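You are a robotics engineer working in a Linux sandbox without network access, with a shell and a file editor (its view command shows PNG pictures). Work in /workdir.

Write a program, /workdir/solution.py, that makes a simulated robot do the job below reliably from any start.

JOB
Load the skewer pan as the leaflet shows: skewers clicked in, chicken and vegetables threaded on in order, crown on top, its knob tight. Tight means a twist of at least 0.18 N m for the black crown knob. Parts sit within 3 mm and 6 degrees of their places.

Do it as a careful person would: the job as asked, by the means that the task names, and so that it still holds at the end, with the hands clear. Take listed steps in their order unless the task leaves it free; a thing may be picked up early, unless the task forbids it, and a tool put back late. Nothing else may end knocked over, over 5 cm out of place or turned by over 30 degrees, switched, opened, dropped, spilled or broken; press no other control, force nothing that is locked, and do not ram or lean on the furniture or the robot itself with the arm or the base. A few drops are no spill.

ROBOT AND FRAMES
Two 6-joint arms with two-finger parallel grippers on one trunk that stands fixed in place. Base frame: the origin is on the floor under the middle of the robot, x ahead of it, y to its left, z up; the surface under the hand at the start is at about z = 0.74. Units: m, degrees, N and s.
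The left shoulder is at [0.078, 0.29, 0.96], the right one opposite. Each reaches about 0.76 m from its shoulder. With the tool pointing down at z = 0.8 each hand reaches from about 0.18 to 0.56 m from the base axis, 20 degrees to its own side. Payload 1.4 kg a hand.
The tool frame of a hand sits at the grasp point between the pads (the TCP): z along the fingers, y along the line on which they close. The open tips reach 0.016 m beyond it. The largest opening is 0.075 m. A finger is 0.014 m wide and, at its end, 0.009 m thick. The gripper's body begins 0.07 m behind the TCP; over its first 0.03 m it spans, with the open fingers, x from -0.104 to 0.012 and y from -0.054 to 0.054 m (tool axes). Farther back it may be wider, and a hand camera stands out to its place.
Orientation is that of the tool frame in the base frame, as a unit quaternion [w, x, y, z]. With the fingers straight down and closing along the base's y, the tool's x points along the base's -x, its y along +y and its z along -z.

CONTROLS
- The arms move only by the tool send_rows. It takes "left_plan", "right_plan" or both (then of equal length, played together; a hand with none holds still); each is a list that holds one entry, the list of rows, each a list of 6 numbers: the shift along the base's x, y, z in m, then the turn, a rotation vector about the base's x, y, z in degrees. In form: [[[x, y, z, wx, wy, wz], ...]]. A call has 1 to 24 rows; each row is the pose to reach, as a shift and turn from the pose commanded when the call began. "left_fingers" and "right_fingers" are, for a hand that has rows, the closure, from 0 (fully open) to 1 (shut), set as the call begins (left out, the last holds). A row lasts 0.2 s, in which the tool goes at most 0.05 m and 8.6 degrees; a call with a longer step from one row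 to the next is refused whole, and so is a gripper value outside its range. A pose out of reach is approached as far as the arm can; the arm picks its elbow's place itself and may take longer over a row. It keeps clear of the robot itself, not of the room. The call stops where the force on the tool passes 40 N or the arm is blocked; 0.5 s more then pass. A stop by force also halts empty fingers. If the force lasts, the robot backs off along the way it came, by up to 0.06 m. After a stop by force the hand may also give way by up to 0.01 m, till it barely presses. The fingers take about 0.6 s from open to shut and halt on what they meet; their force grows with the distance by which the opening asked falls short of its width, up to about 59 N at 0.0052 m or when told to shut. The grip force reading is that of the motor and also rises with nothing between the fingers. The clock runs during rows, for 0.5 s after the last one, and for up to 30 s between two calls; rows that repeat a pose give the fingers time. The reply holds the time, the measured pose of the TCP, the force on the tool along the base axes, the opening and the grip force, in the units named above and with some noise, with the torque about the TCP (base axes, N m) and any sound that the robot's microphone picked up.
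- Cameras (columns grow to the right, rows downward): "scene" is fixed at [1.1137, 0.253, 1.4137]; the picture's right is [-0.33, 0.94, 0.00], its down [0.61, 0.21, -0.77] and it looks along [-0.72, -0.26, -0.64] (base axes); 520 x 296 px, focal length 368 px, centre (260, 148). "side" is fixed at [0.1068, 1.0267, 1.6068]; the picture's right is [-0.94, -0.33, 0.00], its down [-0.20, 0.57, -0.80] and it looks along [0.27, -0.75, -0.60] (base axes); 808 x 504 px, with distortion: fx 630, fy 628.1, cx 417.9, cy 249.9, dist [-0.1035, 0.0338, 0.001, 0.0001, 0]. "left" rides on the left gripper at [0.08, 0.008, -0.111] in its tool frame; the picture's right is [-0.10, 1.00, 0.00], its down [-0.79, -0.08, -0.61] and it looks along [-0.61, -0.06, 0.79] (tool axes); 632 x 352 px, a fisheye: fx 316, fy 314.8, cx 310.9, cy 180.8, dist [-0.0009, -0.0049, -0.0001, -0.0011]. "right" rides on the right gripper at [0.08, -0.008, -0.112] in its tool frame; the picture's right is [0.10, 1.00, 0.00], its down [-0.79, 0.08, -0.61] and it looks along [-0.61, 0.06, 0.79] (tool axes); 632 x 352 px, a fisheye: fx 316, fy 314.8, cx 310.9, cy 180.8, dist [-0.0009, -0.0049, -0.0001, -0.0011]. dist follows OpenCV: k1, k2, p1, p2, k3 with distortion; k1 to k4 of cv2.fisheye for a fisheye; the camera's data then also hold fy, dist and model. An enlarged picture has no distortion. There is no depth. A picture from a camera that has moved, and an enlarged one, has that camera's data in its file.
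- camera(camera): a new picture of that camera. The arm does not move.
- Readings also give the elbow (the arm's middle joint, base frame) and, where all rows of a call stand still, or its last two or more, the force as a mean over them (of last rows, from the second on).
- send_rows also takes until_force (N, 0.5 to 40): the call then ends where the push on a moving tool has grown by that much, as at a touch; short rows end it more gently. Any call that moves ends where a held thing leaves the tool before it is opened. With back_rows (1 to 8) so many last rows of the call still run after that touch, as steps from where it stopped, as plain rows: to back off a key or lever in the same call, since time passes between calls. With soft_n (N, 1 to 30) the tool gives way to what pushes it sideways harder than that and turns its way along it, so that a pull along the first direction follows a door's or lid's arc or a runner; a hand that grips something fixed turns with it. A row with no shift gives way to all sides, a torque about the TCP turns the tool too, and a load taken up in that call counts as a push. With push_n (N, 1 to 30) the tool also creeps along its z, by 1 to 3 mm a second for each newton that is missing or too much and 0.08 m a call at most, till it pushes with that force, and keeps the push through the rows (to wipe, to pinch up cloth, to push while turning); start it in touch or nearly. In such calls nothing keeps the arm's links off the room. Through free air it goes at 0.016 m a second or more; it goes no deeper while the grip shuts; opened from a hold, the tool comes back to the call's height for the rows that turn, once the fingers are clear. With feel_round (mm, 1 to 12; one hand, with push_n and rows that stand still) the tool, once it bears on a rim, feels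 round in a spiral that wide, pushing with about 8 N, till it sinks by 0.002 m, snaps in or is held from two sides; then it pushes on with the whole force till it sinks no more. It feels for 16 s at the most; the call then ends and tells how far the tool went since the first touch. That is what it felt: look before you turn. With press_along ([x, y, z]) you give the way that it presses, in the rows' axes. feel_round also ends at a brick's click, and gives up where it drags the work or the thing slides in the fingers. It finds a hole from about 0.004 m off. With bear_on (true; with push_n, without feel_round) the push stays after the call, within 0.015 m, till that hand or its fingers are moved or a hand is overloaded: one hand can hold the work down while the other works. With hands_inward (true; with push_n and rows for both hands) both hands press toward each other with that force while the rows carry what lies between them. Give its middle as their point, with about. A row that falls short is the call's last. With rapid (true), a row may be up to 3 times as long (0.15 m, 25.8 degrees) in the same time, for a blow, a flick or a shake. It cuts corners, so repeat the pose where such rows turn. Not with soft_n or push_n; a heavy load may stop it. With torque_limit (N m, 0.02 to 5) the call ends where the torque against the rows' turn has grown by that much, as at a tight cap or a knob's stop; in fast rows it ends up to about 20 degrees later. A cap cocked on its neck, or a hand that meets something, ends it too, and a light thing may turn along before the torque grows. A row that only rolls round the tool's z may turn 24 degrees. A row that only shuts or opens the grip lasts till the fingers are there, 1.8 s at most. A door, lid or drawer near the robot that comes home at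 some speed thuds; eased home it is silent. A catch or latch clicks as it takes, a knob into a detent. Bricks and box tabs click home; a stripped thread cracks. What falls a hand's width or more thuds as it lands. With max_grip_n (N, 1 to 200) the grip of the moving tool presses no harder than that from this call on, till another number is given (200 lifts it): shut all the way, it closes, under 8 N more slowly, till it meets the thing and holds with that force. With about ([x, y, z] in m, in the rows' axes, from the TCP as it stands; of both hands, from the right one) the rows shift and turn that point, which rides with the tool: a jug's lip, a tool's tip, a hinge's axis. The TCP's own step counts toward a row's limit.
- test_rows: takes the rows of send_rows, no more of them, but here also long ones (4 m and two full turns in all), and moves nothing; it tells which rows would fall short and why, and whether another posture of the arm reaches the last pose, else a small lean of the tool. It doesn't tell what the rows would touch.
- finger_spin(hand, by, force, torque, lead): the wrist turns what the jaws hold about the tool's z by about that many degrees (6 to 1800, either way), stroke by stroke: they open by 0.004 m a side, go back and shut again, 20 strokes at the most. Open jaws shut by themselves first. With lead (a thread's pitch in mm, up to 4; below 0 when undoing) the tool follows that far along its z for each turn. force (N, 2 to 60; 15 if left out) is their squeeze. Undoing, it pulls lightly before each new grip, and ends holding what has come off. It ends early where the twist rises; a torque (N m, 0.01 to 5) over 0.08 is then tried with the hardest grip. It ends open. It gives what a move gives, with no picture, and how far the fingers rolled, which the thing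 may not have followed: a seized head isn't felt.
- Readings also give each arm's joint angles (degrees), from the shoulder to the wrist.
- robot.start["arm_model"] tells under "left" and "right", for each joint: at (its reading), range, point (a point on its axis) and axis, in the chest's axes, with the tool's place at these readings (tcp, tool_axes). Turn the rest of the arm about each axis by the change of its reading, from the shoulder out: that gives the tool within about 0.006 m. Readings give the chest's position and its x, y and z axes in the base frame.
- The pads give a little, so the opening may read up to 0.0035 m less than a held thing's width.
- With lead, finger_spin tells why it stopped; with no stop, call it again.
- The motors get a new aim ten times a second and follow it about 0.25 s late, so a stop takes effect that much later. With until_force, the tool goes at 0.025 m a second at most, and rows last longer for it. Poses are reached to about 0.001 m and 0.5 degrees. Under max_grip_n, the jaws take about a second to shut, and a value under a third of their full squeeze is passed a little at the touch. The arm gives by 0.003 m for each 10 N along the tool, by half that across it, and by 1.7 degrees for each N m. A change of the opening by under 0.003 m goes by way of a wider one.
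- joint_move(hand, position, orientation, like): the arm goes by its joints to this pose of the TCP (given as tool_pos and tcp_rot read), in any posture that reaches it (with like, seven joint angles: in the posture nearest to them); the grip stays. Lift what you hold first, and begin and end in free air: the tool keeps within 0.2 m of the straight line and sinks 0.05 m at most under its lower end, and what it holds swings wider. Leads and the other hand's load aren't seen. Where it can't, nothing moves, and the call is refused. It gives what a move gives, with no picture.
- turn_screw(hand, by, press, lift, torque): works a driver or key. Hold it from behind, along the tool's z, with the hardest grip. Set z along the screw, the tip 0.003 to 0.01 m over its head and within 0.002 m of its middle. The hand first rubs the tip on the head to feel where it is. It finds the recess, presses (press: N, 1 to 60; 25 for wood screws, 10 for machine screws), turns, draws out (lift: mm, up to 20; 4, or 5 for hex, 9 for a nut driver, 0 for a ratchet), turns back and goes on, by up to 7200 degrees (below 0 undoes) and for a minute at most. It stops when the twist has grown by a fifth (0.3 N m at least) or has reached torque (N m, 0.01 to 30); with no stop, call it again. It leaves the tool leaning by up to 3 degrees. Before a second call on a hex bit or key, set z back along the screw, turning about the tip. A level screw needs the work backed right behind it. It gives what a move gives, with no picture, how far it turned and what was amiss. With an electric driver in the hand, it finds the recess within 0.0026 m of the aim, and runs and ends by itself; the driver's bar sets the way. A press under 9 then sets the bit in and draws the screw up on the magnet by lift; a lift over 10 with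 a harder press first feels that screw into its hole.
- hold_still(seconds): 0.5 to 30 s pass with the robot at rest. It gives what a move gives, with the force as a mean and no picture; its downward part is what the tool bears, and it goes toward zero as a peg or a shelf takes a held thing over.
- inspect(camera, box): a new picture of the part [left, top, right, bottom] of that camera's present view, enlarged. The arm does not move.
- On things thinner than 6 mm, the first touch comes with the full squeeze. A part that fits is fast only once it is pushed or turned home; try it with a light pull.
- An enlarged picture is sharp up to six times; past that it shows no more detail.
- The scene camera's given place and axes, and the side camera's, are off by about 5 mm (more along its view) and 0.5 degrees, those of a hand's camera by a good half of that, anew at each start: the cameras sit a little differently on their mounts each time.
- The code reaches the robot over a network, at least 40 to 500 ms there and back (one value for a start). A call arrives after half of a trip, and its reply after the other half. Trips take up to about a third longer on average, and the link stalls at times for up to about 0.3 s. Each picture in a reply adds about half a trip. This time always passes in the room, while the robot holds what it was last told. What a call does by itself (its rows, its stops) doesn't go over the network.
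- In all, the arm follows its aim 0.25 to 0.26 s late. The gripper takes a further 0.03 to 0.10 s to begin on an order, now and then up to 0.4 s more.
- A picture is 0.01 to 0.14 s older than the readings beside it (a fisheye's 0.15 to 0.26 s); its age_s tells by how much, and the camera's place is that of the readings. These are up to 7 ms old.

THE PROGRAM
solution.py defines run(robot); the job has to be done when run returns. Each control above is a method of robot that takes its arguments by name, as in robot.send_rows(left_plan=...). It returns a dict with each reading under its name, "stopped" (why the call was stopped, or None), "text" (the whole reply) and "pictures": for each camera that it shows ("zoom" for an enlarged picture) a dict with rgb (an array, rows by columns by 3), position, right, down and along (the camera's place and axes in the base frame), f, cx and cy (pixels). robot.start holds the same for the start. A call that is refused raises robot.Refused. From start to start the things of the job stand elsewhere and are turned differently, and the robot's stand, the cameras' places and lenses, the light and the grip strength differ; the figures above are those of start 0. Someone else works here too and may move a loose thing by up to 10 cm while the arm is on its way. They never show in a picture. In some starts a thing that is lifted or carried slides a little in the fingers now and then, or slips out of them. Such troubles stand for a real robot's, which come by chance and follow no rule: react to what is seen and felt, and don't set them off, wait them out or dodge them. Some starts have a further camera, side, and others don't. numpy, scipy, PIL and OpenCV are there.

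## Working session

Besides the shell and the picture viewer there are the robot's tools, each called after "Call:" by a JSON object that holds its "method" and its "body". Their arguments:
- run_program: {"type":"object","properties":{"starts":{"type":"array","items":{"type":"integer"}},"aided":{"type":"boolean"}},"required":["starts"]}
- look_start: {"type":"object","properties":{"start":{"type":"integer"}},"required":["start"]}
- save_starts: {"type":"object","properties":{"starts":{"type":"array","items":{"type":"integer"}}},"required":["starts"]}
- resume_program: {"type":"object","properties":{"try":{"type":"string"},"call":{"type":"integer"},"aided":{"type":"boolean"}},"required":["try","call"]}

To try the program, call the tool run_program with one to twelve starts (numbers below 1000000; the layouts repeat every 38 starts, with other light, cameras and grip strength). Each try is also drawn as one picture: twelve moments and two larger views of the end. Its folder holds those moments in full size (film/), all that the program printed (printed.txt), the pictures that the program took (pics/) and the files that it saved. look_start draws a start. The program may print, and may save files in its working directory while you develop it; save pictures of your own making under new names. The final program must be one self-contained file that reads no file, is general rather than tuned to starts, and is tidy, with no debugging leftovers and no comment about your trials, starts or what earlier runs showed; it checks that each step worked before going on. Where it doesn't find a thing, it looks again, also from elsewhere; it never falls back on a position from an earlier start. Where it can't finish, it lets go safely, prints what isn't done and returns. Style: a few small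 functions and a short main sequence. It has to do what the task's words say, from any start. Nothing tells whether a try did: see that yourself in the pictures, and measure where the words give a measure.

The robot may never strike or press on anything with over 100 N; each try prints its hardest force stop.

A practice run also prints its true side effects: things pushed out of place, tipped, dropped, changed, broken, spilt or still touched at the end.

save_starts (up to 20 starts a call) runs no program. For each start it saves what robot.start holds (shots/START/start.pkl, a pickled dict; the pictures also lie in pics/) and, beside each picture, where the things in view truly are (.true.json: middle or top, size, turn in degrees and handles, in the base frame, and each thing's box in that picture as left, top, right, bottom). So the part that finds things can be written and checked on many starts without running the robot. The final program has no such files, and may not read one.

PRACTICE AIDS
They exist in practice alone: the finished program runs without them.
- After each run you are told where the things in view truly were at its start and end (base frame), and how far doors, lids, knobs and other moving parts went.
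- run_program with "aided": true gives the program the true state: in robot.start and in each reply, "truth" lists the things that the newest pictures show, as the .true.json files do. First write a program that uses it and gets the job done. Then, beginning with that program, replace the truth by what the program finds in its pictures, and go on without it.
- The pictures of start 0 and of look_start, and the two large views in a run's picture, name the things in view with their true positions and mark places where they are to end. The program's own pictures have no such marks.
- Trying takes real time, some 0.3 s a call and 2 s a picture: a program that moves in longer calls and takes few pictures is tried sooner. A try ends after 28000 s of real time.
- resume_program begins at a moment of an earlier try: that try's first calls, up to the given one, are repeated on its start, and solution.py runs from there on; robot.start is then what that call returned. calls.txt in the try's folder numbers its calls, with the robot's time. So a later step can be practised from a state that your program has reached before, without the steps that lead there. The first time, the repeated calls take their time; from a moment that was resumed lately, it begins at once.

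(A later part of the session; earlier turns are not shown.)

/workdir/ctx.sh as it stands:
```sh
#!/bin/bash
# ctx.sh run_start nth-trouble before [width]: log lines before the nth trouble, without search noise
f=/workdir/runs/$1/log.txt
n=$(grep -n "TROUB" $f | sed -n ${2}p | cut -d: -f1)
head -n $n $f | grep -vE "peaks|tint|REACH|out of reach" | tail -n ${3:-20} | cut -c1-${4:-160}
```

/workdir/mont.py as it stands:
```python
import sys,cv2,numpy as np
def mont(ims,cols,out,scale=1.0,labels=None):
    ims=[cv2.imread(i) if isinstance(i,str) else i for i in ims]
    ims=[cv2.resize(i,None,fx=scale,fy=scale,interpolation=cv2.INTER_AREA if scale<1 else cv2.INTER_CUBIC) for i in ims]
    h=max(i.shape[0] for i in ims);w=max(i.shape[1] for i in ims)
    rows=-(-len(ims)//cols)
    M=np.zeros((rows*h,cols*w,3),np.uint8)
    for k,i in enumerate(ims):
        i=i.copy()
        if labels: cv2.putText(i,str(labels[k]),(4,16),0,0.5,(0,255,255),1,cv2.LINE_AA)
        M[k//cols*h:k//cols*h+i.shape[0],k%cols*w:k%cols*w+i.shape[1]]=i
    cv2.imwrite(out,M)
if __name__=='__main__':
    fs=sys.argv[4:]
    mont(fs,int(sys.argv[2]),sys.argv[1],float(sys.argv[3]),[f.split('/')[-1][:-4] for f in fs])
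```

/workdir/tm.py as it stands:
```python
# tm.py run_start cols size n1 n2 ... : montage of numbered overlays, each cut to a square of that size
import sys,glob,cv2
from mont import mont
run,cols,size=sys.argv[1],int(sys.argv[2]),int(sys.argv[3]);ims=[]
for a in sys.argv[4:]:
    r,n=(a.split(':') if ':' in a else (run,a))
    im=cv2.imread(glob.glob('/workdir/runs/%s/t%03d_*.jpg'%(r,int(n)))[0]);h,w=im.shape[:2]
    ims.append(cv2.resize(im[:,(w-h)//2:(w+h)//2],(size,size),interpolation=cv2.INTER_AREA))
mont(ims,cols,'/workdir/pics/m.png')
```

View /workdir/runs/040_start17/film.png

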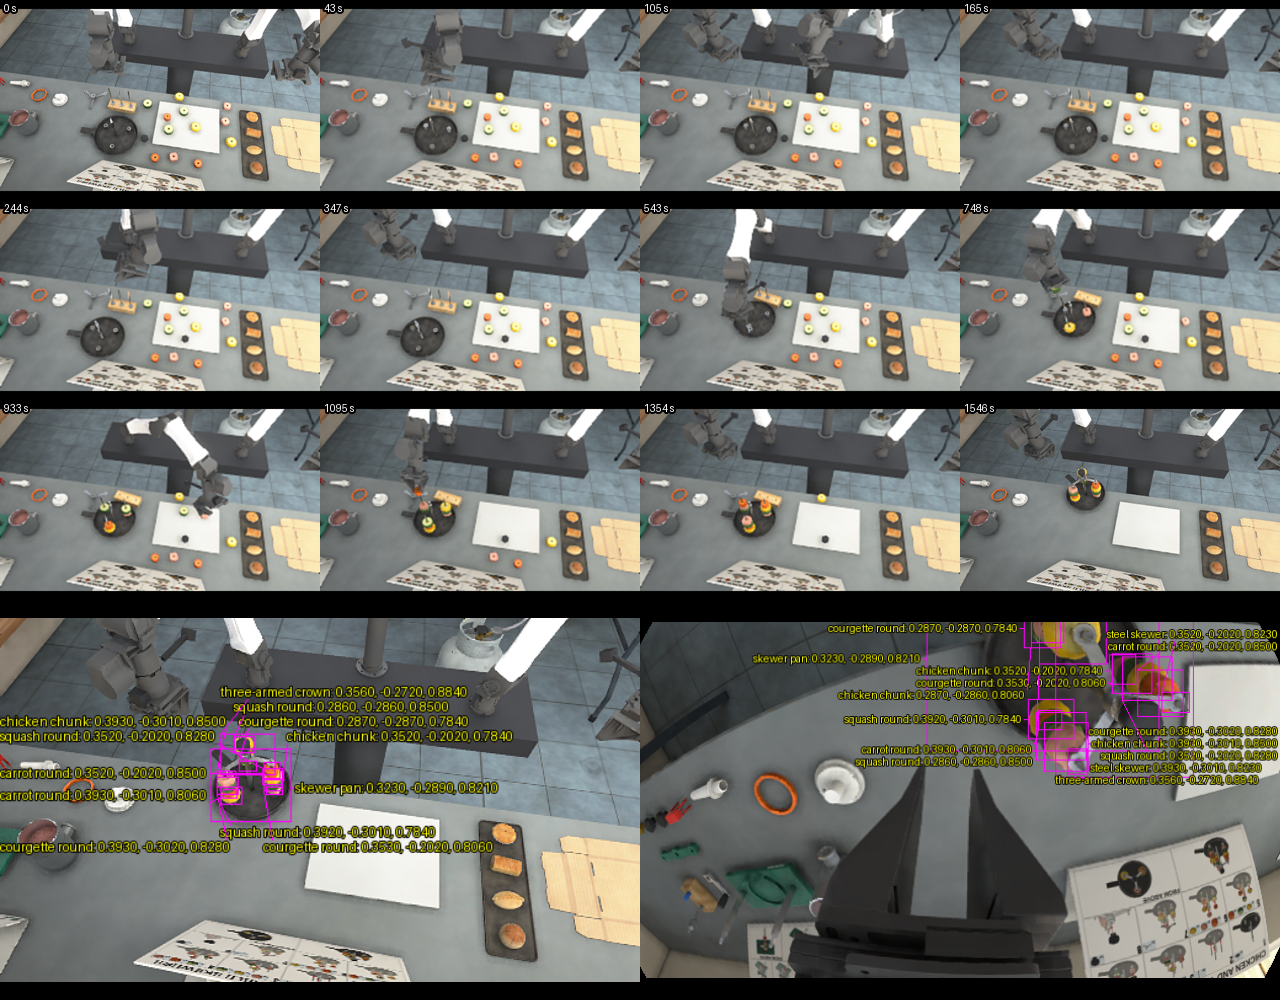

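```bash
cd /workdir; n=$(grep -n "STEP knob" runs/040_start17/log.txt | head -1 | cut -d: -f1); tail -n +$n runs/040_start17/log.txt | grep -vE "peaks|tint" | cut -c1-200 | head -90; sed -n 1,12p runs/040_start17/log.txt | cut -c1-150;  grep -n "plan put" -A12 runs/040_start17/log.txt | head -30 | cut -c1-200
```

```text
STEP knob 1432.9
plan knob 11.1 [(35, 30)]
  [655] knob 0.87 [553.5  60.3 752.7] [ 1.1 -1.4 -4.2]
  grasp t 1438.6 err [-25.1   0.5  44.3] [-0.3  0.5  0.1] F [-0.8, 0.8, 3.4] gap 0.0559 []
  [656] knob 0.93 [551.8  61.7 753.2] [ 1.7 -2.3 -4.4]
  grasp t 1443.1 err [ 1.7 -4.0  3.9] [-0.2  0.4 -0.2] F [0.6, 0.0, 4.5] gap 0.0559 []
  [657] knob 0.90 [551.4  61.9 753.0] [ 1.8 -2.3 -4.4]
  grasp t 1446.1 err [ 1.9 -2.9  9.0] [ 0.1  0.1 -0.2] F [0.9, -1.0, 3.6] gap 0.0559 []
  [658] knob 0.91 [551.1  62.5 752.4] [ 1.7 -2.4 -4.6]
  grasp t 1449.1 err [ 0.1 -1.1 10.6] [0.1 0.0 0.2] F [0.4, -0.3, 3.7] gap 0.0559 []
  [659] knob 0.97 [551.1  61.9 752.8] [ 1.8 -2.7 -3.9]
  grasp t 1450.9 err [-0.1 -1.0 -1.8] [0.0 0.1 0.0] F [0.8, -0.3, 3.1] gap 0.0559 []
  lifted t 1454.7 p [546.5  59.2 814.1] F [0.6, -1.5, -3.6] gap 0.0315 []
plan deliver [(31, 0)]
  [660] knob 0.66 [ 496.0 -283.6  933.6] [-0.2  1.2 -5.8]
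  [661] pan 0.71 [ 495.2 -279.2  740.1] [  0.0  -0.0 -91.1]
  [662] knob 0.88 [ 495.4 -281.4  914.6] [ 0.7 -0.0 -6.8]
  [663] pan 0.53 [ 494.9 -280.6  740.0] [ -0.0  -0.1 -91.0]
  hold t 1463.5 off [ 0.5 -1.0 11.7] tilt [-0.1 -0.7] in hand [ 5.1  0.1 19.6] F [-0.2, -1.8, 3.7] gap 0.0315
  [664] knob 0.90 [ 493.6 -280.7  909.6] [-0.0 -0.1 -7.4]
  [665] pan 0.70 [ 494.7 -279.6  739.9] [  0.0   0.0 -90.9]
  hold t 1466.7 off [-1.1 -0.9  6.6] tilt [-0.1  0.1] in hand [ 5.5  0.1 19.0] F [-0.1, -1.3, 3.8] gap 0.0315
  [666] knob 0.92 [ 495.1 -280.2  911.9] [ 0.2  0.0 -8.4]
  [667] pan 0.59 [ 495.2 -280.1  740.5] [  0.1  -0.1 -90.9]
  hold t 1469.8 off [ 0.1 -0.2  8.4] tilt [ 0.1 -0.2] in hand [ 5.6  0.0 18.8] F [-0.1, -2.1, 4.0] gap 0.0315
  [668] knob 0.83 [ 493.3 -280.8  900.0] [ 0.9 -1.5 -8.0]
  [669] pan 0.62 [ 494.1 -280.3  739.3] [ -0.1   0.1 -91.0]
  hold t 1472.3 off [-1.1 -0.5 -2.2] tilt [-1.7 -0.8] in hand [ 5.5 -0.2 18.5] F [0.0, -1.7, 10.2] gap 0.0318
  [670] knob 0.83 [ 493.8 -281.2  917.1] [ 0.2 -0.1 -8.0]
  [671] pan 0.59 [ 494.9 -280.0  740.5] [  0.1  -0.0 -90.9]
  hold t 1476.7 off [-0.1 -0.8 13.6] tilt [-0.1 -0.2] in hand [ 5.5 -0.1 18.4] F [-0.8, -0.5, 3.2] gap 0.0318
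  [672] knob 0.88 [ 494.1 -280.6  911.7] [-0.3 -0.1 -7.1]
  [673] pan 0.57 [ 494.9 -280.0  740.2] [  0.0  -0.0 -91.0]
  hold t 1480.1 off [ 0.2 -0.0  8.5] tilt [-0.0  0.3] in hand [ 5.4 -0.3 18.5] F [-0.3, -1.5, 4.2] gap 0.0318
  [674] knob 0.93 [ 492.9 -281.3  899.8] [ 0.2 -0.7 -6.5]
  [675] pan 0.66 [ 493.9 -280.6  738.9] [ -0.2   0.1 -91.0]
  hold t 1482.7 off [-1.4 -0.8 -2.1] tilt [-0.9 -0.2] in hand [ 5.1 -0.3 18.8] F [1.9, -2.6, 10.2] gap 0.0317
  [676] knob 0.91 [ 495.8 -279.4  916.7] [ 0.5 -1.0 -5.3]
  [677] pan 0.59 [ 494.6 -279.5  740.6] [  0.1  -0.0 -90.8]
  hold t 1487.1 off [ 0.5 -0.3 13.0] tilt [-1.0 -0.4] in hand [ 4.9 -0.2 18.9] F [-0.5, -1.3, 3.5] gap 0.0317
  [678] knob 0.90 [ 495.6 -279.9  910.1] [ 0.1  0.3 -6.8]
  [679] pan 0.62 [ 494.5 -280.3  739.8] [ -0.0  -0.0 -90.8]
  hold t 1490.2 off [ 0.2 -0.1  7.2] tilt [ 0.3 -0.1] in hand [ 4.6 -0.3 19.2] F [0.7, -1.2, 3.1] gap 0.0317
  [680] knob 0.98 [ 494.5 -280.0  902.5] [-0.4 -0.4 -6.9]
  [681] pan 0.60 [ 494.2 -280.4  739.7] [ -0.0   0.0 -90.9]
  hold t 1492.5 off [ 0.2  0.4 -0.3] tilt [-0.4  0.4] in hand [ 4.5 -0.3 19.2] F [3.3, -1.9, 12.5] gap 0.0317
  [682] knob 0.82 [ 494.8 -279.8  918.2] [ 0.5 -1.4 -7.1]
  [683] pan 0.65 [ 494.7 -280.7  740.7] [  0.1  -0.1 -91.0]
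  hold t 1497.1 off [ 0.4  0.9 14.5] tilt [-1.3 -0.5] in hand [ 4.1 -0.5 19.2] F [-0.4, 0.7, 3.8] gap 0.0317
  [684] knob 0.94 [ 494.0 -278.7  911.0] [ 2.0  0.4 -4.8]
  [685] pan 0.64 [ 493.9 -279.5  739.9] [  0.0   0.0 -90.8]
  hold t 1500.2 off [0.0 0.9 8.0] tilt [ 0.3 -2.0] in hand [ 4.0 -0.7 19.0] F [0.0, -0.8, 3.4] gap 0.0317
  [686] knob 0.95 [ 493.5 -280.2  903.0] [ 0.7 -0.1 -7.6]
  [687] pan 0.63 [ 493.5 -280.4  739.6] [ -0.1   0.0 -90.9]
  hold t 1502.6 off [-0.2  0.2  0.3] tilt [-0.2 -0.7] in hand [ 3.9 -0.7 19.0] F [2.5, -1.5, 10.1] gap 0.0317
  [688] knob 0.77 [ 467.3 -281.9  903.1] [-0.1  1.8 -6.5]
  [689] pan 0.11 [ 492.9 -279.9  739.5] [ -0.1   0.1 -90.9]
  [690] knob 0.77 [ 468.1 -282.1  902.8] [-1.0  1.0 -6.1]
  [691] pan 0.19 [ 494.6 -279.5  740.3] [  0.0  -0.0 -90.5]
TROUBLE Looking again, as the pan is not where it was
   SOUND 832 ['stopped in row 8 (right hand): the arm was blocked; the commanded pose is now the measured one']
TROUBLE Looking again, as the right arm was stopped: stopped in row 8 (right hand): the arm was blocked; the commanded pose is now the measured one
   SOUND 834 ['stopped in row 6 (right hand): the arm was blocked; the commanded pose is now the measured one']
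TROUBLE Looking again, as the right arm was stopped: stopped in row 6 (right hand): the arm was blocked; the commanded pose is now the measured one
   SOUND 836 ['heard: thud', 'stopped in row 5 (right hand): the arm was blocked; the commanded pose is now the measured one']
TROUBLE Looking again, as the right arm was stopped: stopped in row 5 (right hand): the arm was blocked; the commanded pose is now the measured one
   SOUND 840 ['right hand out of reach, approached as far as the arm can: row 9 (row 9: joint 4 at its end (1 is at the shoulder); short by 0.006 m and 3.0 degrees)']
  REACH [85.9 81.3 80.0 78.6 77.2 75.9 74.5 73.1 71.7 70.9 70.5 70.4 70.4] t 1527.8 p [ 399.2 -200.1  999.3] F [-15.3, -5.0, -30.9] gap 0.0309 ['right hand out of reach, approached as far as the arm c
   SOUND 842 ['right hand out of reach, approached as far as the arm can: row 16 (row 16: joint 4 at its end (1 is at the shoulder); short by 0.006 m and 2.0 degrees)']
  REACH [70.4 73.1 73.4 73.6 73.8 74.1 74.3 74.5 74.8 75.0 75.2 75.5 75.7 75.9 76.2 76.4 76.6 76.8 76.8 76.9 76.9] t 1533.3 p [ 404.4 -356.5  997.1] F [-10.8, 2.6, -31.2] gap 0.0308 ['right hand out o
   SOUND 846 ['stopped in row 3 (right hand): the held thing left the tool; the commanded pose is now the measured one']
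TROUBLE Looking again, as the right arm was stopped: stopped in row 3 (right hand): the held thing left the tool; the commanded pose is now the measured one
Not done: knob, tight
  peaks pan [([0.59, -0.26], 0.62), ([0.51, -0.2], 0.19), ([0.6, -0.33], 0.19)]
  [1] spot 0.56 [ 587.6 -256.7  722.2] [ 0.7 -1.5 25.7]
  peaks pan [([0.57, -0.26], 0.58), ([0.54, -0.19], 0.23), ([0.54, -0.32], 0.19)]
  [2] spot 0.68 [ 570.7 -260.1  733.2] [ 2.1  1.4 24.6]
  [3] pan 0.70 [ 569.8 -260.1  734.4] [ 2.2  1.4 24.7]
  [4] pan 0.70 [ 576.5 -263.9  745.1] [ 0.3 -2.7 25.5]
  [5] pan 0.62 [ 577.2 -252.8  740.2] [ 0.2 -0.1 30.9]
  [6] pan 0.71 [ 575.5 -253.2  738.5] [-0.3  0.1 31.4]
  [7] pan 0.67 [ 576.6 -252.7  739.8] [-0.0  0.0 31.2]
  [8] pan 0.75 [ 576.7 -252.8  739.9] [ 0.0  0.0 31.2]
  votes [0.9 0.4 4.7] t 36.8 p [ 438.0 -260.4 1000.6] F [-9.9, -2.2, -4.3] gap 0.0751 []
  tint [7.8 6.1 7.6 6.5] {'cou': 5.4, 'squ': 7.0, 'chi': 3.3, 'car': 5.5}
127:plan put [550.0  60.0 750.0] [(40, 30)]
128-STEP skewer 2 194.0
129-TROUBLE Looking again, as no skewer is found within reach
130-  peaks pan [([0.59, -0.31], 0.48), ([0.55, -0.27], 0.27)]
131-  [84] spot 0.77 [ 596.6 -309.4  740.6] [ -0.3  -0.1 -87.8]
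132-  [85] pan 0.77 [ 597.0 -309.4  739.9] [ -0.2  -0.1 -87.7]
133-  [86] pan 0.74 [ 594.4 -309.0  740.1] [  0.4   0.0 -87.5]
134-  [87] pan 0.75 [ 595.4 -306.1  739.3] [ -0.1   0.0 -86.7]
135-  [88] pan 0.71 [ 594.8 -306.4  740.2] [ -0.0  -0.2 -86.9]
136-  [89] pan 0.67 [ 595.1 -306.6  740.2] [  0.0  -0.1 -86.9]
137-  [90] pan 0.77 [ 594.1 -306.7  739.3] [ -0.1   0.1 -86.9]
138-  votes [4.9 0.1 0.3] t 229.8 p [ 427.0 -259.4  999.0] F [-8.6, -2.9, -4.7] gap 0.0537 []
139-  tint [7.5 6.6 7.5 6.8] {'cou': 5.3, 'squ': 7.0, 'chi': 3.3, 'car': 5.5}
--
695:plan put [410.0 140.0 750.0] [(10, -30)]
696-plan chicken 14.0 [(25, 45)]
697-  [452] chicken 0.75 [405.4 139.7 754.1] [-0.0  2.0 60.2]
698-  [453] face 1.00 [405.9 140.0 754.7] [ 0.4  2.0 60.2]
699-  grasp t 930.9 err [-11.6   1.7  52.7] [-0.4  0.4  0.4] F [-1.6, -1.8, 3.4] gap 0.0631 []
700-  [454] chicken 0.80 [403.1 140.3 755.2] [ 0.4  1.7 60.2]
701-  [455] face 1.00 [403.4 140.5 755.5] [ 0.3  1.3 60.2]
702-  grasp t 934.7 err [ 3.3 -1.3  8.7] [ 0.1 -0.0 -0.1] F [0.7, -0.3, 3.9] gap 0.0631 []
703-  [456] chicken 0.80 [402.6 139.7 755.3] [ 0.4  1.4 60.2]
704-  [457] face 1.00 [402.8 139.9 755.5] [ 0.4  1.3 60.2]
705-  grasp t 937.9 err [ 3.0 -1.2  9.1] [ 0.1 -0.1 -0.4] F [0.4, -0.8, 2.9] gap 0.0631 []
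706-  [458] chicken 0.82 [402.0 139.9 755.8] [ 0.5  1.5 60.2]
707-  [459] face 1.00 [402.2 140.1 756.0] [ 0.4  1.3 60.2]
--
863:plan put [400.0  20.0 750.0] [(35, -45)]
864-plan chicken 14.2 [(25, 45)]
```

```bash
cd /workdir; python tm.py 040_start17 3 420 668 674 680 686 687 688; grep -A14 -E "STEP knob" runs/040_start*/log.txt >/dev/null; for s in 18 27 28 29 31 32 33; do echo == $s; n=$(grep -n "STEP knob" runs/040_start$s/log.txt | head -1 | cut -d: -f1); tail -n +$n runs/040_start$s/log.txt | grep -E "hold t|knob height|TROUB" | cut -c1-125 | head -12; done
```

```text
== 18
  hold t 1378.5 off [-1.3 -0.0 15.1] tilt [-0.1 -0.3] in hand [ 5.5 -0.2 24.1] F [13.2, 2.7, 3.9] gap 0.0315
  hold t 1381.3 off [-0.3 -0.1  7.5] tilt [-0.0 -0.2] in hand [ 5.8 -0.3 23.7] F [13.6, 3.6, 3.0] gap 0.0315
  hold t 1383.6 off [-0.2 -1.0 -2.2] tilt [-0.3 -0.2] in hand [ 5.8 -0.2 23.5] F [1.1, -1.2, 8.7] gap 0.0315
  hold t 1388.2 off [ 0.1 -0.5 14.1] tilt [-0.5 -0.4] in hand [ 5.6 -0.3 23.5] F [14.4, 2.6, 3.2] gap 0.0315
  hold t 1391.0 off [ 0.6 -0.5  8.5] tilt [-0.1 -0.4] in hand [ 5.5 -0.3 23.7] F [13.5, 2.9, 3.4] gap 0.0315
  hold t 1393.6 off [-0.0 -0.8 -2.2] tilt [-0.3 -0.2] in hand [ 5.6 -0.3 23.7] F [12.6, 1.6, 4.5] gap 0.0315
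  hold t 1398.1 off [ 0.8  0.5 15.6] tilt [-0.6 -0.1] in hand [ 5.5 -0.3 23.6] F [12.0, 2.7, 3.2] gap 0.0315
  hold t 1401.0 off [0.0 0.5 7.0] tilt [ 0.0 -0.0] in hand [ 5.5 -0.2 23.7] F [13.2, 3.0, 3.3] gap 0.0315
  hold t 1403.2 off [-0.5  0.7  0.9] tilt [-0.6 -0.2] in hand [ 5.5 -0.3 23.7] F [11.1, 2.2, 5.8] gap 0.0315
  hold t 1407.5 off [-0.0  0.8 12.0] tilt [ 0.5 -0.0] in hand [ 5.4 -0.2 23.8] F [13.2, 3.6, 3.9] gap 0.0315
  hold t 1410.6 off [-0.4  0.7  8.6] tilt [-0.2 -0.3] in hand [ 5.4 -0.2 23.8] F [13.7, 3.0, 3.3] gap 0.0315
  hold t 1413.1 off [-0.1 -1.0 -2.2] tilt [-0.2 -0.0] in hand [ 5.4 -0.2 23.7] F [5.7, 0.6, 10.5] gap 0.0315
== 27
  hold t 1638.7 off [ 0.7 -1.0 14.9] tilt [-0.7 -0.8] in hand [ 1.7 -0.0 21.2] F [14.3, 2.4, 2.9] gap 0.0308
  hold t 1642.2 off [-0.6  0.6  7.6] tilt [ 0.1 -0.4] in hand [ 1.7 -0.1 21.2] F [14.2, 2.6, 2.9] gap 0.0308
  hold t 1645.0 off [ 0.2 -0.1 -2.9] tilt [ 0.1 -0.9] in hand [ 1.7  0.2 21.1] F [14.7, 2.9, 4.2] gap 0.0308
  hold t 1647.4 off [ 0.4 -0.5  6.5] tilt [ 0.4 -0.6] in hand [ 1.7  0.2 21.1] F [-13.5, -2.8, -1.2] gap 0.0308
  hold t 1650.6 off [0.0 0.1 6.9] tilt [-0.3 -0.5] in hand [ 1.7  0.2 21.1] F [-12.8, -5.9, -0.8] gap 0.0308
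  hold t 1652.2 off [-0.3 -0.4  7.0] tilt [ 0.6 -0.3] in hand [ 1.7  0.2 21.1] F [-15.9, -5.3, -7.7] gap 0.0309
  knob height 6.4 pan -76.3 t 1661.6 p [ 497.7 -188.2  946.0] F [-14.4, -3.7, -5.7] gap 0.0498 []
  knob height 6.1 pan -76.4 t 1683.2 p [ 495.7 -189.5  927.2] F [4.1, 0.1, -1.6] gap 0.0528 []
  knob height 5.7 pan -76.4 t 1704.9 p [ 495.5 -188.5  925.2] F [6.4, 1.4, -1.1] gap 0.0527 []
  knob height 5.5 pan -76.4 t 1726.0 p [ 494.7 -190.1  926.1] F [1.1, 0.3, -2.0] gap 0.0528 []
  knob height 5.0 pan -76.5 t 1748.2 p [ 496.6 -190.7  923.9] F [7.5, 1.7, -0.7] gap 0.0529 []
  knob height 4.8 pan -76.3 t 1769.7 p [ 496.3 -189.9  925.2] F [8.5, 1.6, -0.4] gap 0.0528 []
== 28
  hold t 1764.0 off [-0.1 -1.3 15.7] tilt [ 0.3 -0.2] in hand [-0.3  0.2 19.3] F [13.7, 3.8, 2.9] gap 0.031
  hold t 1767.4 off [ 0.2 -0.6  9.8] tilt [0.3 0.1] in hand [ 0.2  0.2 18.8] F [13.6, 2.6, 2.6] gap 0.031
  hold t 1770.6 off [-0.1  0.1 -2.6] tilt [-1.2 -0.3] in hand [ 0.3  0.0 18.4] F [10.4, 1.6, 3.8] gap 0.0311
  hold t 1773.1 off [0.3 1.2 7.4] tilt [-1.2 -0.3] in hand [ 0.3  0.0 18.4] F [-11.1, -2.4, 1.6] gap 0.031
  hold t 1776.3 off [0.4 2.4 6.7] tilt [-0.6  0.8] in hand [ 0.3  0.0 18.4] F [-11.2, -5.0, 0.1] gap 0.031
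  hold t 1778.0 off [0.2 2.8 7.6] tilt [-0.0  1.1] in hand [ 0.3  0.0 18.4] F [-13.6, -5.9, -6.4] gap 0.031
  knob height 6.5 pan -78.4 t 1787.9 p [ 491.4 -153.6  945.0] F [-14.4, -3.1, -5.6] gap 0.0497 []
  knob height 6.4 pan -78.6 t 1809.8 p [ 490.5 -152.2  924.6] F [-14.1, -2.3, -5.1] gap 0.0528 []
  knob height 6.1 pan -78.6 t 1831.2 p [ 490.5 -152.5  924.6] F [-14.8, -2.3, -4.7] gap 0.0527 []
  knob height 5.8 pan -78.6 t 1852.9 p [ 492.0 -153.0  924.8] F [-9.0, -2.1, -3.6] gap 0.0529 []
  knob height 5.5 pan -78.8 t 1874.4 p [ 490.3 -153.1  923.8] F [-15.3, -3.4, -4.9] gap 0.0528 []
  knob height 5.1 pan -78.7 t 1896.2 p [ 490.4 -152.3  922.9] F [-14.2, -3.5, -4.6] gap 0.0529 []
== 29
  hold t 1775.3 off [-0.2  2.6 13.5] tilt [ 0.1 -0.3] in hand [ 4.7  0.8 25.2] F [13.6, 8.1, 3.8] gap 0.0316
  hold t 1778.4 off [-1.0 -0.4  6.9] tilt [0.7 0.2] in hand [ 4.9  0.9 24.8] F [13.0, 7.8, 3.4] gap 0.0316
  hold t 1781.4 off [ 0.0 -0.7  8.5] tilt [ 0.1 -0.0] in hand [ 5.2  0.9 24.5] F [12.8, 7.2, 3.4] gap 0.0316
  hold t 1784.2 off [ 0.4  0.0 -3.1] tilt [-0.4 -0.4] in hand [ 5.2  0.9 24.4] F [12.8, 7.5, 3.3] gap 0.0316
  hold t 1786.2 off [ 0.2 -0.1  4.8] tilt [ 0.1 -0.1] in hand [ 5.2  0.9 24.4] F [-11.6, -8.8, -3.3] gap 0.0316
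  hold t 1789.1 off [0.1 1.8 5.6] tilt [-0.0  0.1] in hand [ 5.2  0.9 24.4] F [-6.3, -6.4, -1.0] gap 0.0316
  hold t 1790.6 off [0.1 1.3 6.5] tilt [0.4 0.6] in hand [ 5.2  0.9 24.4] F [-12.4, -11.2, -8.4] gap 0.0316
  knob height 6.3 pan -83.4 t 1799.7 p [459.6 -19.9 948.9] F [-11.7, -8.7, -5.8] gap 0.0506 []
  knob height 6.1 pan -83.6 t 1820.5 p [452.6 -27.4 933.0] F [-0.8, -1.2, -3.8] gap 0.0536 []
  knob height 6.0 pan -83.6 t 1840.4 p [446.5 -31.0 924.4] F [0.3, -0.7, -4.0] gap 0.0537 []
  knob height 6.3 pan -83.1 t 1861.2 p [451.9 -27.6 918.2] F [-9.4, -6.8, -2.8] gap 0.0531 []
  knob height 6.4 pan -83.7 t 1881.9 p [464.5 -15.5 925.2] F [1.0, 0.0, 1.0] gap 0.0539 []
== 31
  hold t 2404.6 off [ 0.3  0.0 14.0] tilt [-0.6 -1.3] in hand [ 3.3  2.5 22.2] F [14.3, 3.4, 2.8] gap 0.0318
  hold t 2407.9 off [ 0.3 -1.8  8.0] tilt [ 0.2 -0.4] in hand [ 3.4  2.6 22.1] F [16.2, 2.3, 4.0] gap 0.0318
  hold t 2411.2 off [ 0.2 -0.9  7.9] tilt [ 0.1 -0.3] in hand [ 3.4  2.6 22.2] F [16.0, 1.9, 3.7] gap 0.0318
  hold t 2413.8 off [-0.7 -0.6 -1.7] tilt [-0.9 -0.6] in hand [ 3.4  2.6 22.1] F [14.7, 2.0, 5.0] gap 0.0318
  hold t 2418.8 off [ 0.1  0.0 14.4] tilt [-0.6 -0.7] in hand [ 3.1  2.7 22.2] F [16.3, 2.8, 4.0] gap 0.0318
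  hold t 2422.0 off [1.2 0.4 6.5] tilt [-0.1 -0.3] in hand [ 3.1  2.7 22.3] F [16.2, 1.7, 3.0] gap 0.0318
  hold t 2425.3 off [ 0.1 -0.0  8.3] tilt [-0.2 -0.1] in hand [ 3.1  2.7 22.3] F [17.2, 2.7, 3.4] gap 0.0318
  hold t 2428.2 off [-0.5 -0.6 -1.9] tilt [-0.3 -0.5] in hand [ 3.0  2.9 22.4] F [16.3, 2.7, 5.1] gap 0.0318
  hold t 2433.6 off [ 0.4 -0.6 13.7] tilt [-0.6 -0.7] in hand [ 2.7  3.0 22.4] F [16.4, 3.2, 3.8] gap 0.0318
  hold t 2436.9 off [0.8 1.3 8.2] tilt [-0.5 -0.4] in hand [ 2.6  3.0 22.5] F [17.0, 3.2, 3.8] gap 0.0318
  hold t 2440.3 off [-0.3  0.2  8.6] tilt [0.1 0.0] in hand [ 2.6  3.0 22.5] F [18.4, 4.2, 4.1] gap 0.0318
  hold t 2443.3 off [-0.6  0.6  0.6] tilt [-0.3 -0.1] in hand [ 2.6  3.0 22.6] F [15.1, 2.7, 5.6] gap 0.0318
== 32
  hold t 1981.9 off [ 0.9 -1.4 14.3] tilt [-0.2 -1.5] in hand [ 5.2 -0.8 24.6] F [15.1, 4.7, 3.7] gap 0.0315
  hold t 1985.2 off [-0.7  1.2  8.0] tilt [-0.3 -0.3] in hand [ 5.0 -1.0 24.5] F [14.5, 6.6, 3.6] gap 0.0315
  hold t 1988.6 off [-0.3  1.1  7.0] tilt [-0.2  0.1] in hand [ 4.9 -1.1 24.5] F [15.4, 6.1, 3.1] gap 0.0315
  hold t 1992.0 off [-0.9  1.1  8.1] tilt [-0.0 -0.0] in hand [ 4.9 -1.1 24.6] F [14.3, 7.2, 3.7] gap 0.0315
  hold t 1995.4 off [-0.1  1.4  8.5] tilt [-0.0  0.0] in hand [ 4.8 -1.2 24.6] F [14.7, 7.6, 4.3] gap 0.0315
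  hold t 1998.6 off [-0.0  0.1  7.6] tilt [-0.0  0.0] in hand [ 4.7 -1.2 24.7] F [14.0, 7.5, 3.0] gap 0.0315
  hold t 2001.4 off [ 0.1 -0.6 -2.5] tilt [-1.0 -1.7] in hand [ 5.0 -1.2 23.7] F [13.0, 6.0, 3.4] gap 0.0315
  hold t 2003.6 off [ 0.5 -1.4  4.8] tilt [-0.4 -1.3] in hand [ 5.0 -1.2 23.7] F [-14.1, -7.8, -1.8] gap 0.0315
  hold t 2006.8 off [-1.2 -1.4  5.2] tilt [-1.3 -0.5] in hand [ 5.0 -1.2 23.7] F [-10.6, -8.4, -1.6] gap 0.0315
  hold t 2008.3 off [-1.6 -1.9  5.7] tilt [-0.5 -0.0] in hand [ 5.0 -1.2 23.7] F [-10.8, -7.0, -6.3] gap 0.0315
TROUBLE Looking again, as the pan is not where it was
TROUBLE Looking again, as the pan is not where it was
== 33
  hold t 1701.8 off [ 2.8 -1.4 12.3] tilt [-0.2  0.4] in hand [ 4.1  0.7 22.5] F [12.4, 8.6, 3.8] gap 0.0313
  hold t 1706.3 off [ 0.8 -1.2  8.0] tilt [-0.1  0.1] in hand [ 4.5  0.7 22.2] F [13.5, 8.9, 3.3] gap 0.0313
  hold t 1710.7 off [-0.1 -1.2  7.7] tilt [-0.2 -0.7] in hand [ 4.8  0.7 21.5] F [11.8, 8.9, 1.9] gap 0.0313
  hold t 1714.3 off [0.1 0.8 8.3] tilt [0.5 1.0] in hand [ 4.7  0.6 21.8] F [12.9, 8.5, 1.9] gap 0.0313
  hold t 1718.2 off [-0.3 -1.2 -2.7] tilt [-0.1 -0.3] in hand [ 4.9  0.7 21.2] F [12.0, 8.8, 3.9] gap 0.0313
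  hold t 1720.6 off [-0.2 -1.6  6.4] tilt [0.3 0.2] in hand [ 4.9  0.7 21.2] F [-11.1, -9.8, -1.7] gap 0.0313
  hold t 1723.8 off [-1.2  0.4  6.4] tilt [ 0.4 -0.0] in hand [ 4.9  0.7 21.2] F [-9.3, -9.0, -1.1] gap 0.0313
  hold t 1725.4 off [-1.3  0.2  7.5] tilt [1.0 0.5] in hand [ 4.9  0.7 21.2] F [-10.3, -11.5, -8.1] gap 0.0313
  knob height 5.7 pan -92.1 t 1735.5 p [427.3   5.2 948.6] F [-13.1, -9.0, -5.1] gap 0.0501 []
  knob height 5.7 pan -92.6 t 1758.5 p [427.1   5.2 924.8] F [-13.2, -9.5, -5.4] gap 0.053 []
  knob height 5.4 pan -92.5 t 1779.7 p [427.1   3.5 924.8] F [-14.2, -8.9, -5.3] gap 0.0528 []
  knob height 5.0 pan -92.4 t 1802.1 p [427.4   4.6 924.7] F [-12.0, -7.6, -4.6] gap 0.0527 []
```

View /workdir/pics/m.png

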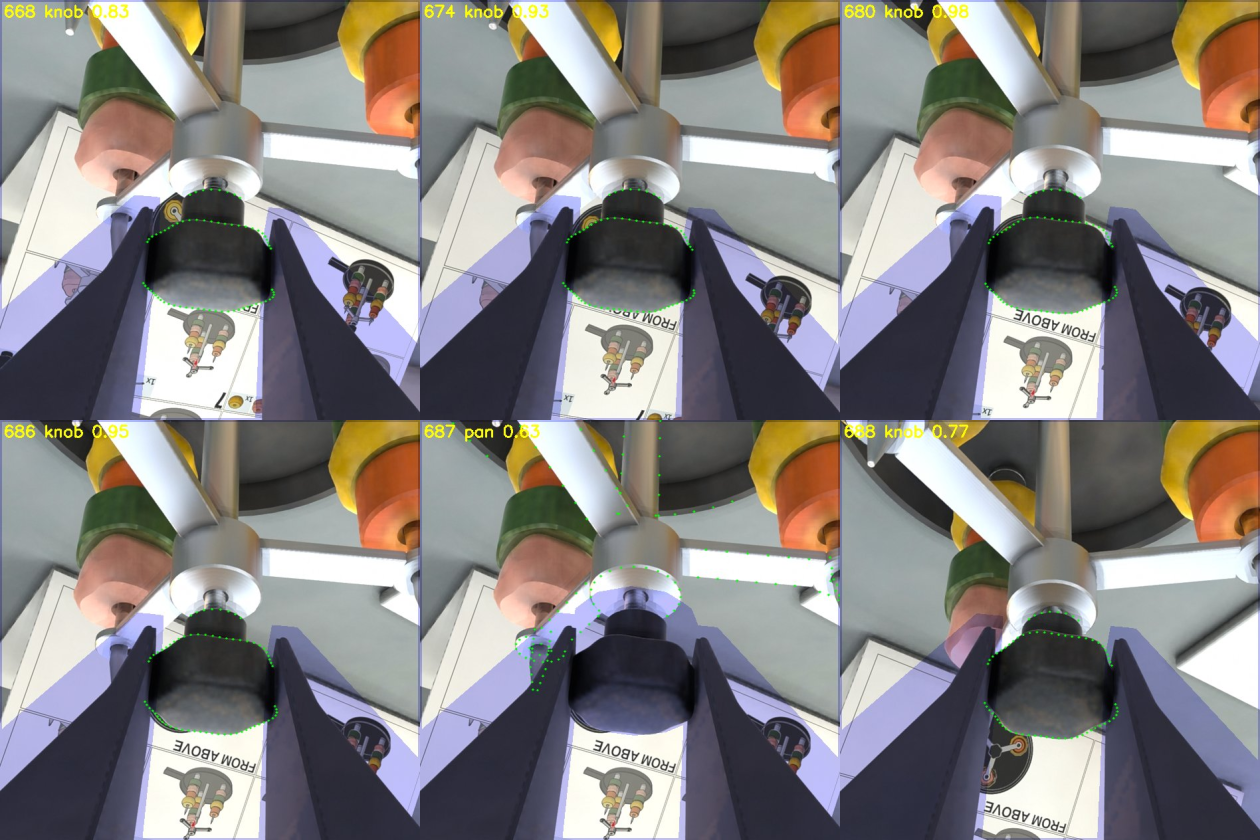

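```bash
cd /workdir; ./ctx.sh 040_start32 1 12 150; echo; ./ctx.sh 040_start32 2 16 150; echo ======26; ./ctx.sh 040_start26 2 45 140;  grep PARTS runs/040_start26/log.txt | cut -c1-330
```

```text
  [239] carrot 0.93 [270.1 178.8 744.8] [1.3 5.8 0.0]
  [240] face 0.54 [270.0 178.5 745.5] [ 1.0  6.8 -0.0]
  grasp t 786.5 err [-0.6 -0.1 12.2] [0.1 0.2 0.1] F [0.8, 0.1, 4.0] gap 0.0583 []
  [241] carrot 0.89 [270.2 178.2 743.8] [ 1.3  6.0 -0.0]
  [242] face 0.51 [270.3 178.0 744.1] [ 0.2  6.1 -0.1]
  grasp t 788.7 err [-0.3  0.5 -0.1] [-0.1  0.2  0.0] F [2.5, 2.5, 6.4] gap 0.0583 []
  lifted t 793.7 p [277.2 178.5 798.2] F [0.5, -0.5, -5.2] gap 0.0322 []
plan deliver [(20, 46)]
  [243] carrot 0.91 [575.9 -79.3 944.2] [   3.4   -2.2 -106.1]
  [244] face 0.75 [576.1 -79.7 943.5] [   1.0   -5.0 -106.0]
  [245] pan 0.09 [508.2 -48.7 740.5] [   0.1    0.0 -121.9]
TROUBLE Looking again, as the pan is not where it was

  grasp t 961.7 err [-10.7  -1.9  68.6] [ 0.5 -0.3 -0.0] F [-0.5, 0.5, 4.8] gap 0.0581 []
  [321] carrot 0.98 [294.3  26.7 744.0] [ 1.2 -0.7  0.1]
  [322] face 1.00 [294.3  26.7 744.0] [ 1.2 -0.7  0.1]
  grasp t 966.6 err [-0.1 -2.7 11.8] [ 0.1 -0.3 -0.1] F [1.1, -0.5, 4.4] gap 0.0581 []
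  [323] carrot 0.96 [294.6  27.6 743.7] [ 1.3 -0.9  0.1]
  [324] face 0.98 [294.4  27.4 743.8] [ 1.5 -0.8  0.1]
  grasp t 969.6 err [ 0.5 -1.6 10.1] [ 0.2 -0.2 -0.2] F [0.8, 0.7, 4.0] gap 0.0581 []
  [325] carrot 0.89 [294.5  27.4 743.0] [ 1.6 -0.8  0.0]
  [326] face 0.95 [294.4  27.1 743.1] [ 1.4 -0.8  0.1]
  grasp t 971.8 err [2.2 2.0 0.4] [ 0.0 -0.1 -0.5] F [-2.3, -5.7, 3.4] gap 0.0581 []
  lifted t 976.1 p [293.9  22.9 794.0] F [1.0, -0.5, -5.9] gap 0.0319 []
plan deliver [(24, 0)]
  [327] carrot 0.97 [563.0 -83.7 934.4] [  0.5  -1.0 -59.9]
  [328] face 0.77 [562.9 -83.5 934.2] [  0.2  -0.7 -59.9]
  [329] pan 0.27 [516.0 -45.5 741.6] [   0.4    0.1 -121.9]
TROUBLE Looking again, as the pan is not where it was
======26
  [494] courgette 0.85 [ 449.3 -151.7  885.8] [  0.6  -0.7 -45.7]
  [495] face 0.81 [ 449.5 -151.4  885.9] [  0.7  -0.7 -45.7]
  [496] pan 0.85 [471.9 -98.3 739.1] [ -0.1   0.1 -86.9]
  hold t 1180.7 off [  5.3   2.1 -10.8] tilt [-1.0 -0.4] in hand [10.3  2.8 17.2] F [1.1, 0.3, 3.8] gap 0.0461
  [497] courgette 0.87 [ 444.7 -155.3  910.8] [  0.0  -0.1 -45.7]
  [498] face 0.81 [ 444.8 -154.9  910.8] [  0.1  -0.1 -45.7]
  [499] pan 0.92 [473.3 -98.8 740.3] [  0.0   0.0 -87.0]
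  hold t 1186.2 off [-0.2 -0.8 13.0] tilt [-0.1 -0.1] in hand [10.3  2.8 17.2] F [1.1, -0.6, 4.6] gap 0.0461
  [500] courgette 0.85 [ 444.9 -156.0  904.4] [ -0.2  -0.1 -46.2]
  [501] face 0.75 [ 445.2 -156.0  904.5] [ -0.1   0.0 -46.2]
  [502] pan 0.93 [473.9 -99.6 740.3] [  0.0  -0.1 -87.0]
  hold t 1189.9 off [-0.3 -1.3  6.7] tilt [0.1 0.1] in hand [10.3  2.6 17.2] F [1.4, -1.0, 3.5] gap 0.0461
  [503] courgette 0.83 [ 449.4 -152.4  888.5] [  0.9  -0.9 -46.0]
  [504] face 0.74 [ 449.5 -152.4  888.6] [  1.0  -0.8 -46.0]
  [505] pan 0.88 [472.9 -98.6 739.5] [ -0.0   0.1 -87.1]
  hold t 1193.0 off [ 4.6  1.6 -8.4] tilt [-1.2 -0.5] in hand [10.4  2.4 17.1] F [0.9, -0.4, 4.9] gap 0.0461
  [506] courgette 0.86 [ 441.5 -153.7  911.8] [ -0.3  -0.0 -45.7]
  [507] face 0.72 [ 441.7 -153.6  911.8] [ -0.2   0.1 -45.7]
  [508] pan 0.87 [473.3 -99.3 740.3] [ -0.0  -0.1 -87.0]
  hold t 1198.1 off [-0.5  1.5 14.0] tilt [0.2 0.1] in hand [10.4  2.5 17.1] F [0.7, 0.1, 3.6] gap 0.0461
  [509] courgette 0.87 [ 441.7 -154.3  907.0] [ -0.2  -0.1 -45.7]
  [510] face 0.74 [ 441.8 -154.0  907.1] [  0.1   0.1 -45.7]
  [511] pan 0.85 [473.1 -99.8 739.6] [ -0.1   0.0 -87.0]
  hold t 1201.9 off [-0.4  1.7  9.9] tilt [ 0.0 -0.2] in hand [10.4  2.6 17.0] F [0.8, 0.5, 4.2] gap 0.0461
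  [512] courgette 0.84 [ 441.8 -154.9  905.8] [  0.0  -0.3 -45.7]
  [513] face 0.77 [ 442.0 -154.8  905.8] [  0.1  -0.2 -45.7]
  [514] pan 0.86 [473.9 -98.7 740.8] [  0.1  -0.1 -87.0]
  hold t 1205.7 off [-0.5  0.0  7.6] tilt [-0.1 -0.0] in hand [10.4  2.6 16.9] F [0.5, -0.1, 3.8] gap 0.0461
  [515] courgette 0.85 [ 446.2 -153.8  893.8] [  1.0  -1.3 -45.8]
  [516] face 0.74 [ 446.4 -153.7  893.8] [  1.0  -1.3 -45.8]
  [517] pan 0.87 [472.7 -99.3 739.2] [ -0.1   0.1 -87.1]
  hold t 1209.5 off [ 1.5  0.8 -2.9] tilt [-1.6 -0.5] in hand [10.5  2.5 16.9] F [-1.5, -0.7, 9.2] gap 0.0461
  [518] courgette 0.85 [ 448.1 -153.9  910.5] [ -0.4  -0.2 -45.7]
  [519] face 0.72 [ 448.2 -153.7  910.6] [ -0.3  -0.1 -45.7]
  [520] pan 0.90 [473.2 -99.2 740.2] [  0.0  -0.0 -87.0]
  hold t 1214.8 off [ 0.4 -0.1 12.9] tilt [0.0 0.4] in hand [10.4  2.4 16.9] F [0.5, -0.3, 3.0] gap 0.0461
  [521] courgette 0.86 [ 448.0 -154.2  906.2] [ -0.2  -0.2 -45.9]
  [522] face 0.73 [ 448.1 -154.0  906.2] [ -0.1  -0.0 -45.9]
  [523] pan 0.90 [473.9 -99.7 740.4] [  0.1  -0.0 -87.1]
  hold t 1218.9 off [-0.3  0.1  8.4] tilt [0.1 0.1] in hand [10.4  2.5 16.9] F [0.8, 0.5, 2.9] gap 0.0461
  [524] courgette 0.83 [ 450.1 -151.7  886.5] [  0.6  -0.6 -45.8]
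  [525] face 0.77 [ 450.3 -151.6  886.6] [  0.8  -0.4 -45.8]
  [526] pan 0.83 [473.5 -99.3 740.1] [  0.0  -0.0 -87.0]
  hold t 1222.4 off [  5.1   2.9 -11.0] tilt [-0.6 -0.6] in hand [10.5  2.5 16.8] F [1.1, 1.0, 3.9] gap 0.0461
TROUBLE Looking again, as the courgette does not go on
PARTS 20 ['knob 0.59 t0 [ 520.0 -314.0]', 'squa 0.77 t5 33', 'crow 0.60 t1 28', 'bloc 0.95 t0 [327.0 -65.0]', 'skew 0.88 t0 16', 'skew 0.85 t0 16', 'skew 0.93 t0 61', 'cour 0.74 t1 6', 'chic 0.87 t2 7', 'squa 0.92 t3 7', 'chic 0.80 t3 5', 'chic 0.79 t6 83', 'carr 0.87 t2 8', 'squa 0.88 t2 6', 'squa 0.80 t2 12', 'cour 0.82 t1 12'
PARTS 19 ['boar 0.70 t0 [403.0 253.0]', 'skew 0.83 t0 11', 'skew 0.94 t1 56', 'crow 0.79 t1 18', 'bloc 0.95 t1 [332.0 -57.0]', 'skew 0.92 t0 7', 'cour 0.81 t5 6', 'squa 0.97 t3 7', 'chic 0.89 t3 11', 'chic 0.82 t1 8', 'carr 0.85 t2 11', 'chic 0.55 t5 12', 'carr 0.89 t2 11', 'cour 0.81 t1 11', 'cour 0.78 t0 13', 'squa 0.83 t1 13'
PARTS 14 ['boar 0.70 t0 [403.0 253.0]', 'cour 0.81 t1 2', 'bloc 1.00 t0 [335.0 -52.0]', 'crow 0.71 t0 12', 'squa 0.89 t0 5', 'cour 0.75 t7 7', 'squa 0.90 t2 10', 'chic 0.88 t6 11', 'carr 0.93 t1 8', 'chic 0.77 t8 80', 'chic 0.71 t14 9', 'carr 0.81 t2 8', 'cour 0.77 t1 15', 'knob 0.59 t0 [ 537.0 -315.0]']
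PARTS 6 ['boar 0.70 t0 [403.0 253.0]', 'knob 0.81 t0 [ 543.0 -310.0]', 'bloc 1.00 t0 [335.0 -56.0]', 'squa 0.86 t1 10', 'chic 0.73 t21 9', 'crow 0.70 t1 8']
PARTS 5 ['boar 0.70 t0 [403.0 253.0]', 'bloc 0.89 t1 [340.0 -49.0]', 'crow 0.85 t1 6', 'squa 0.85 t1 10', 'knob 0.80 t0 [ 537.0 -317.0]']
PARTS 6 ['boar 0.70 t0 [403.0 253.0]', 'bloc 1.00 t1 [342.0 -52.0]', 'squa 0.93 t2 8', 'chic 0.56 t9 13', 'crow 0.73 t1 14', 'knob 0.61 t0 [ 551.0 -319.0]']
PARTS 6 ['boar 0.70 t0 [403.0 253.0]', 'bloc 0.88 t1 [343.0 -51.0]', 'knob 0.81 t0 [ 534.0 -319.0]', 'chic 0.63 t10 9', 'squa 0.86 t1 12', 'crow 0.72 t0 6']
```

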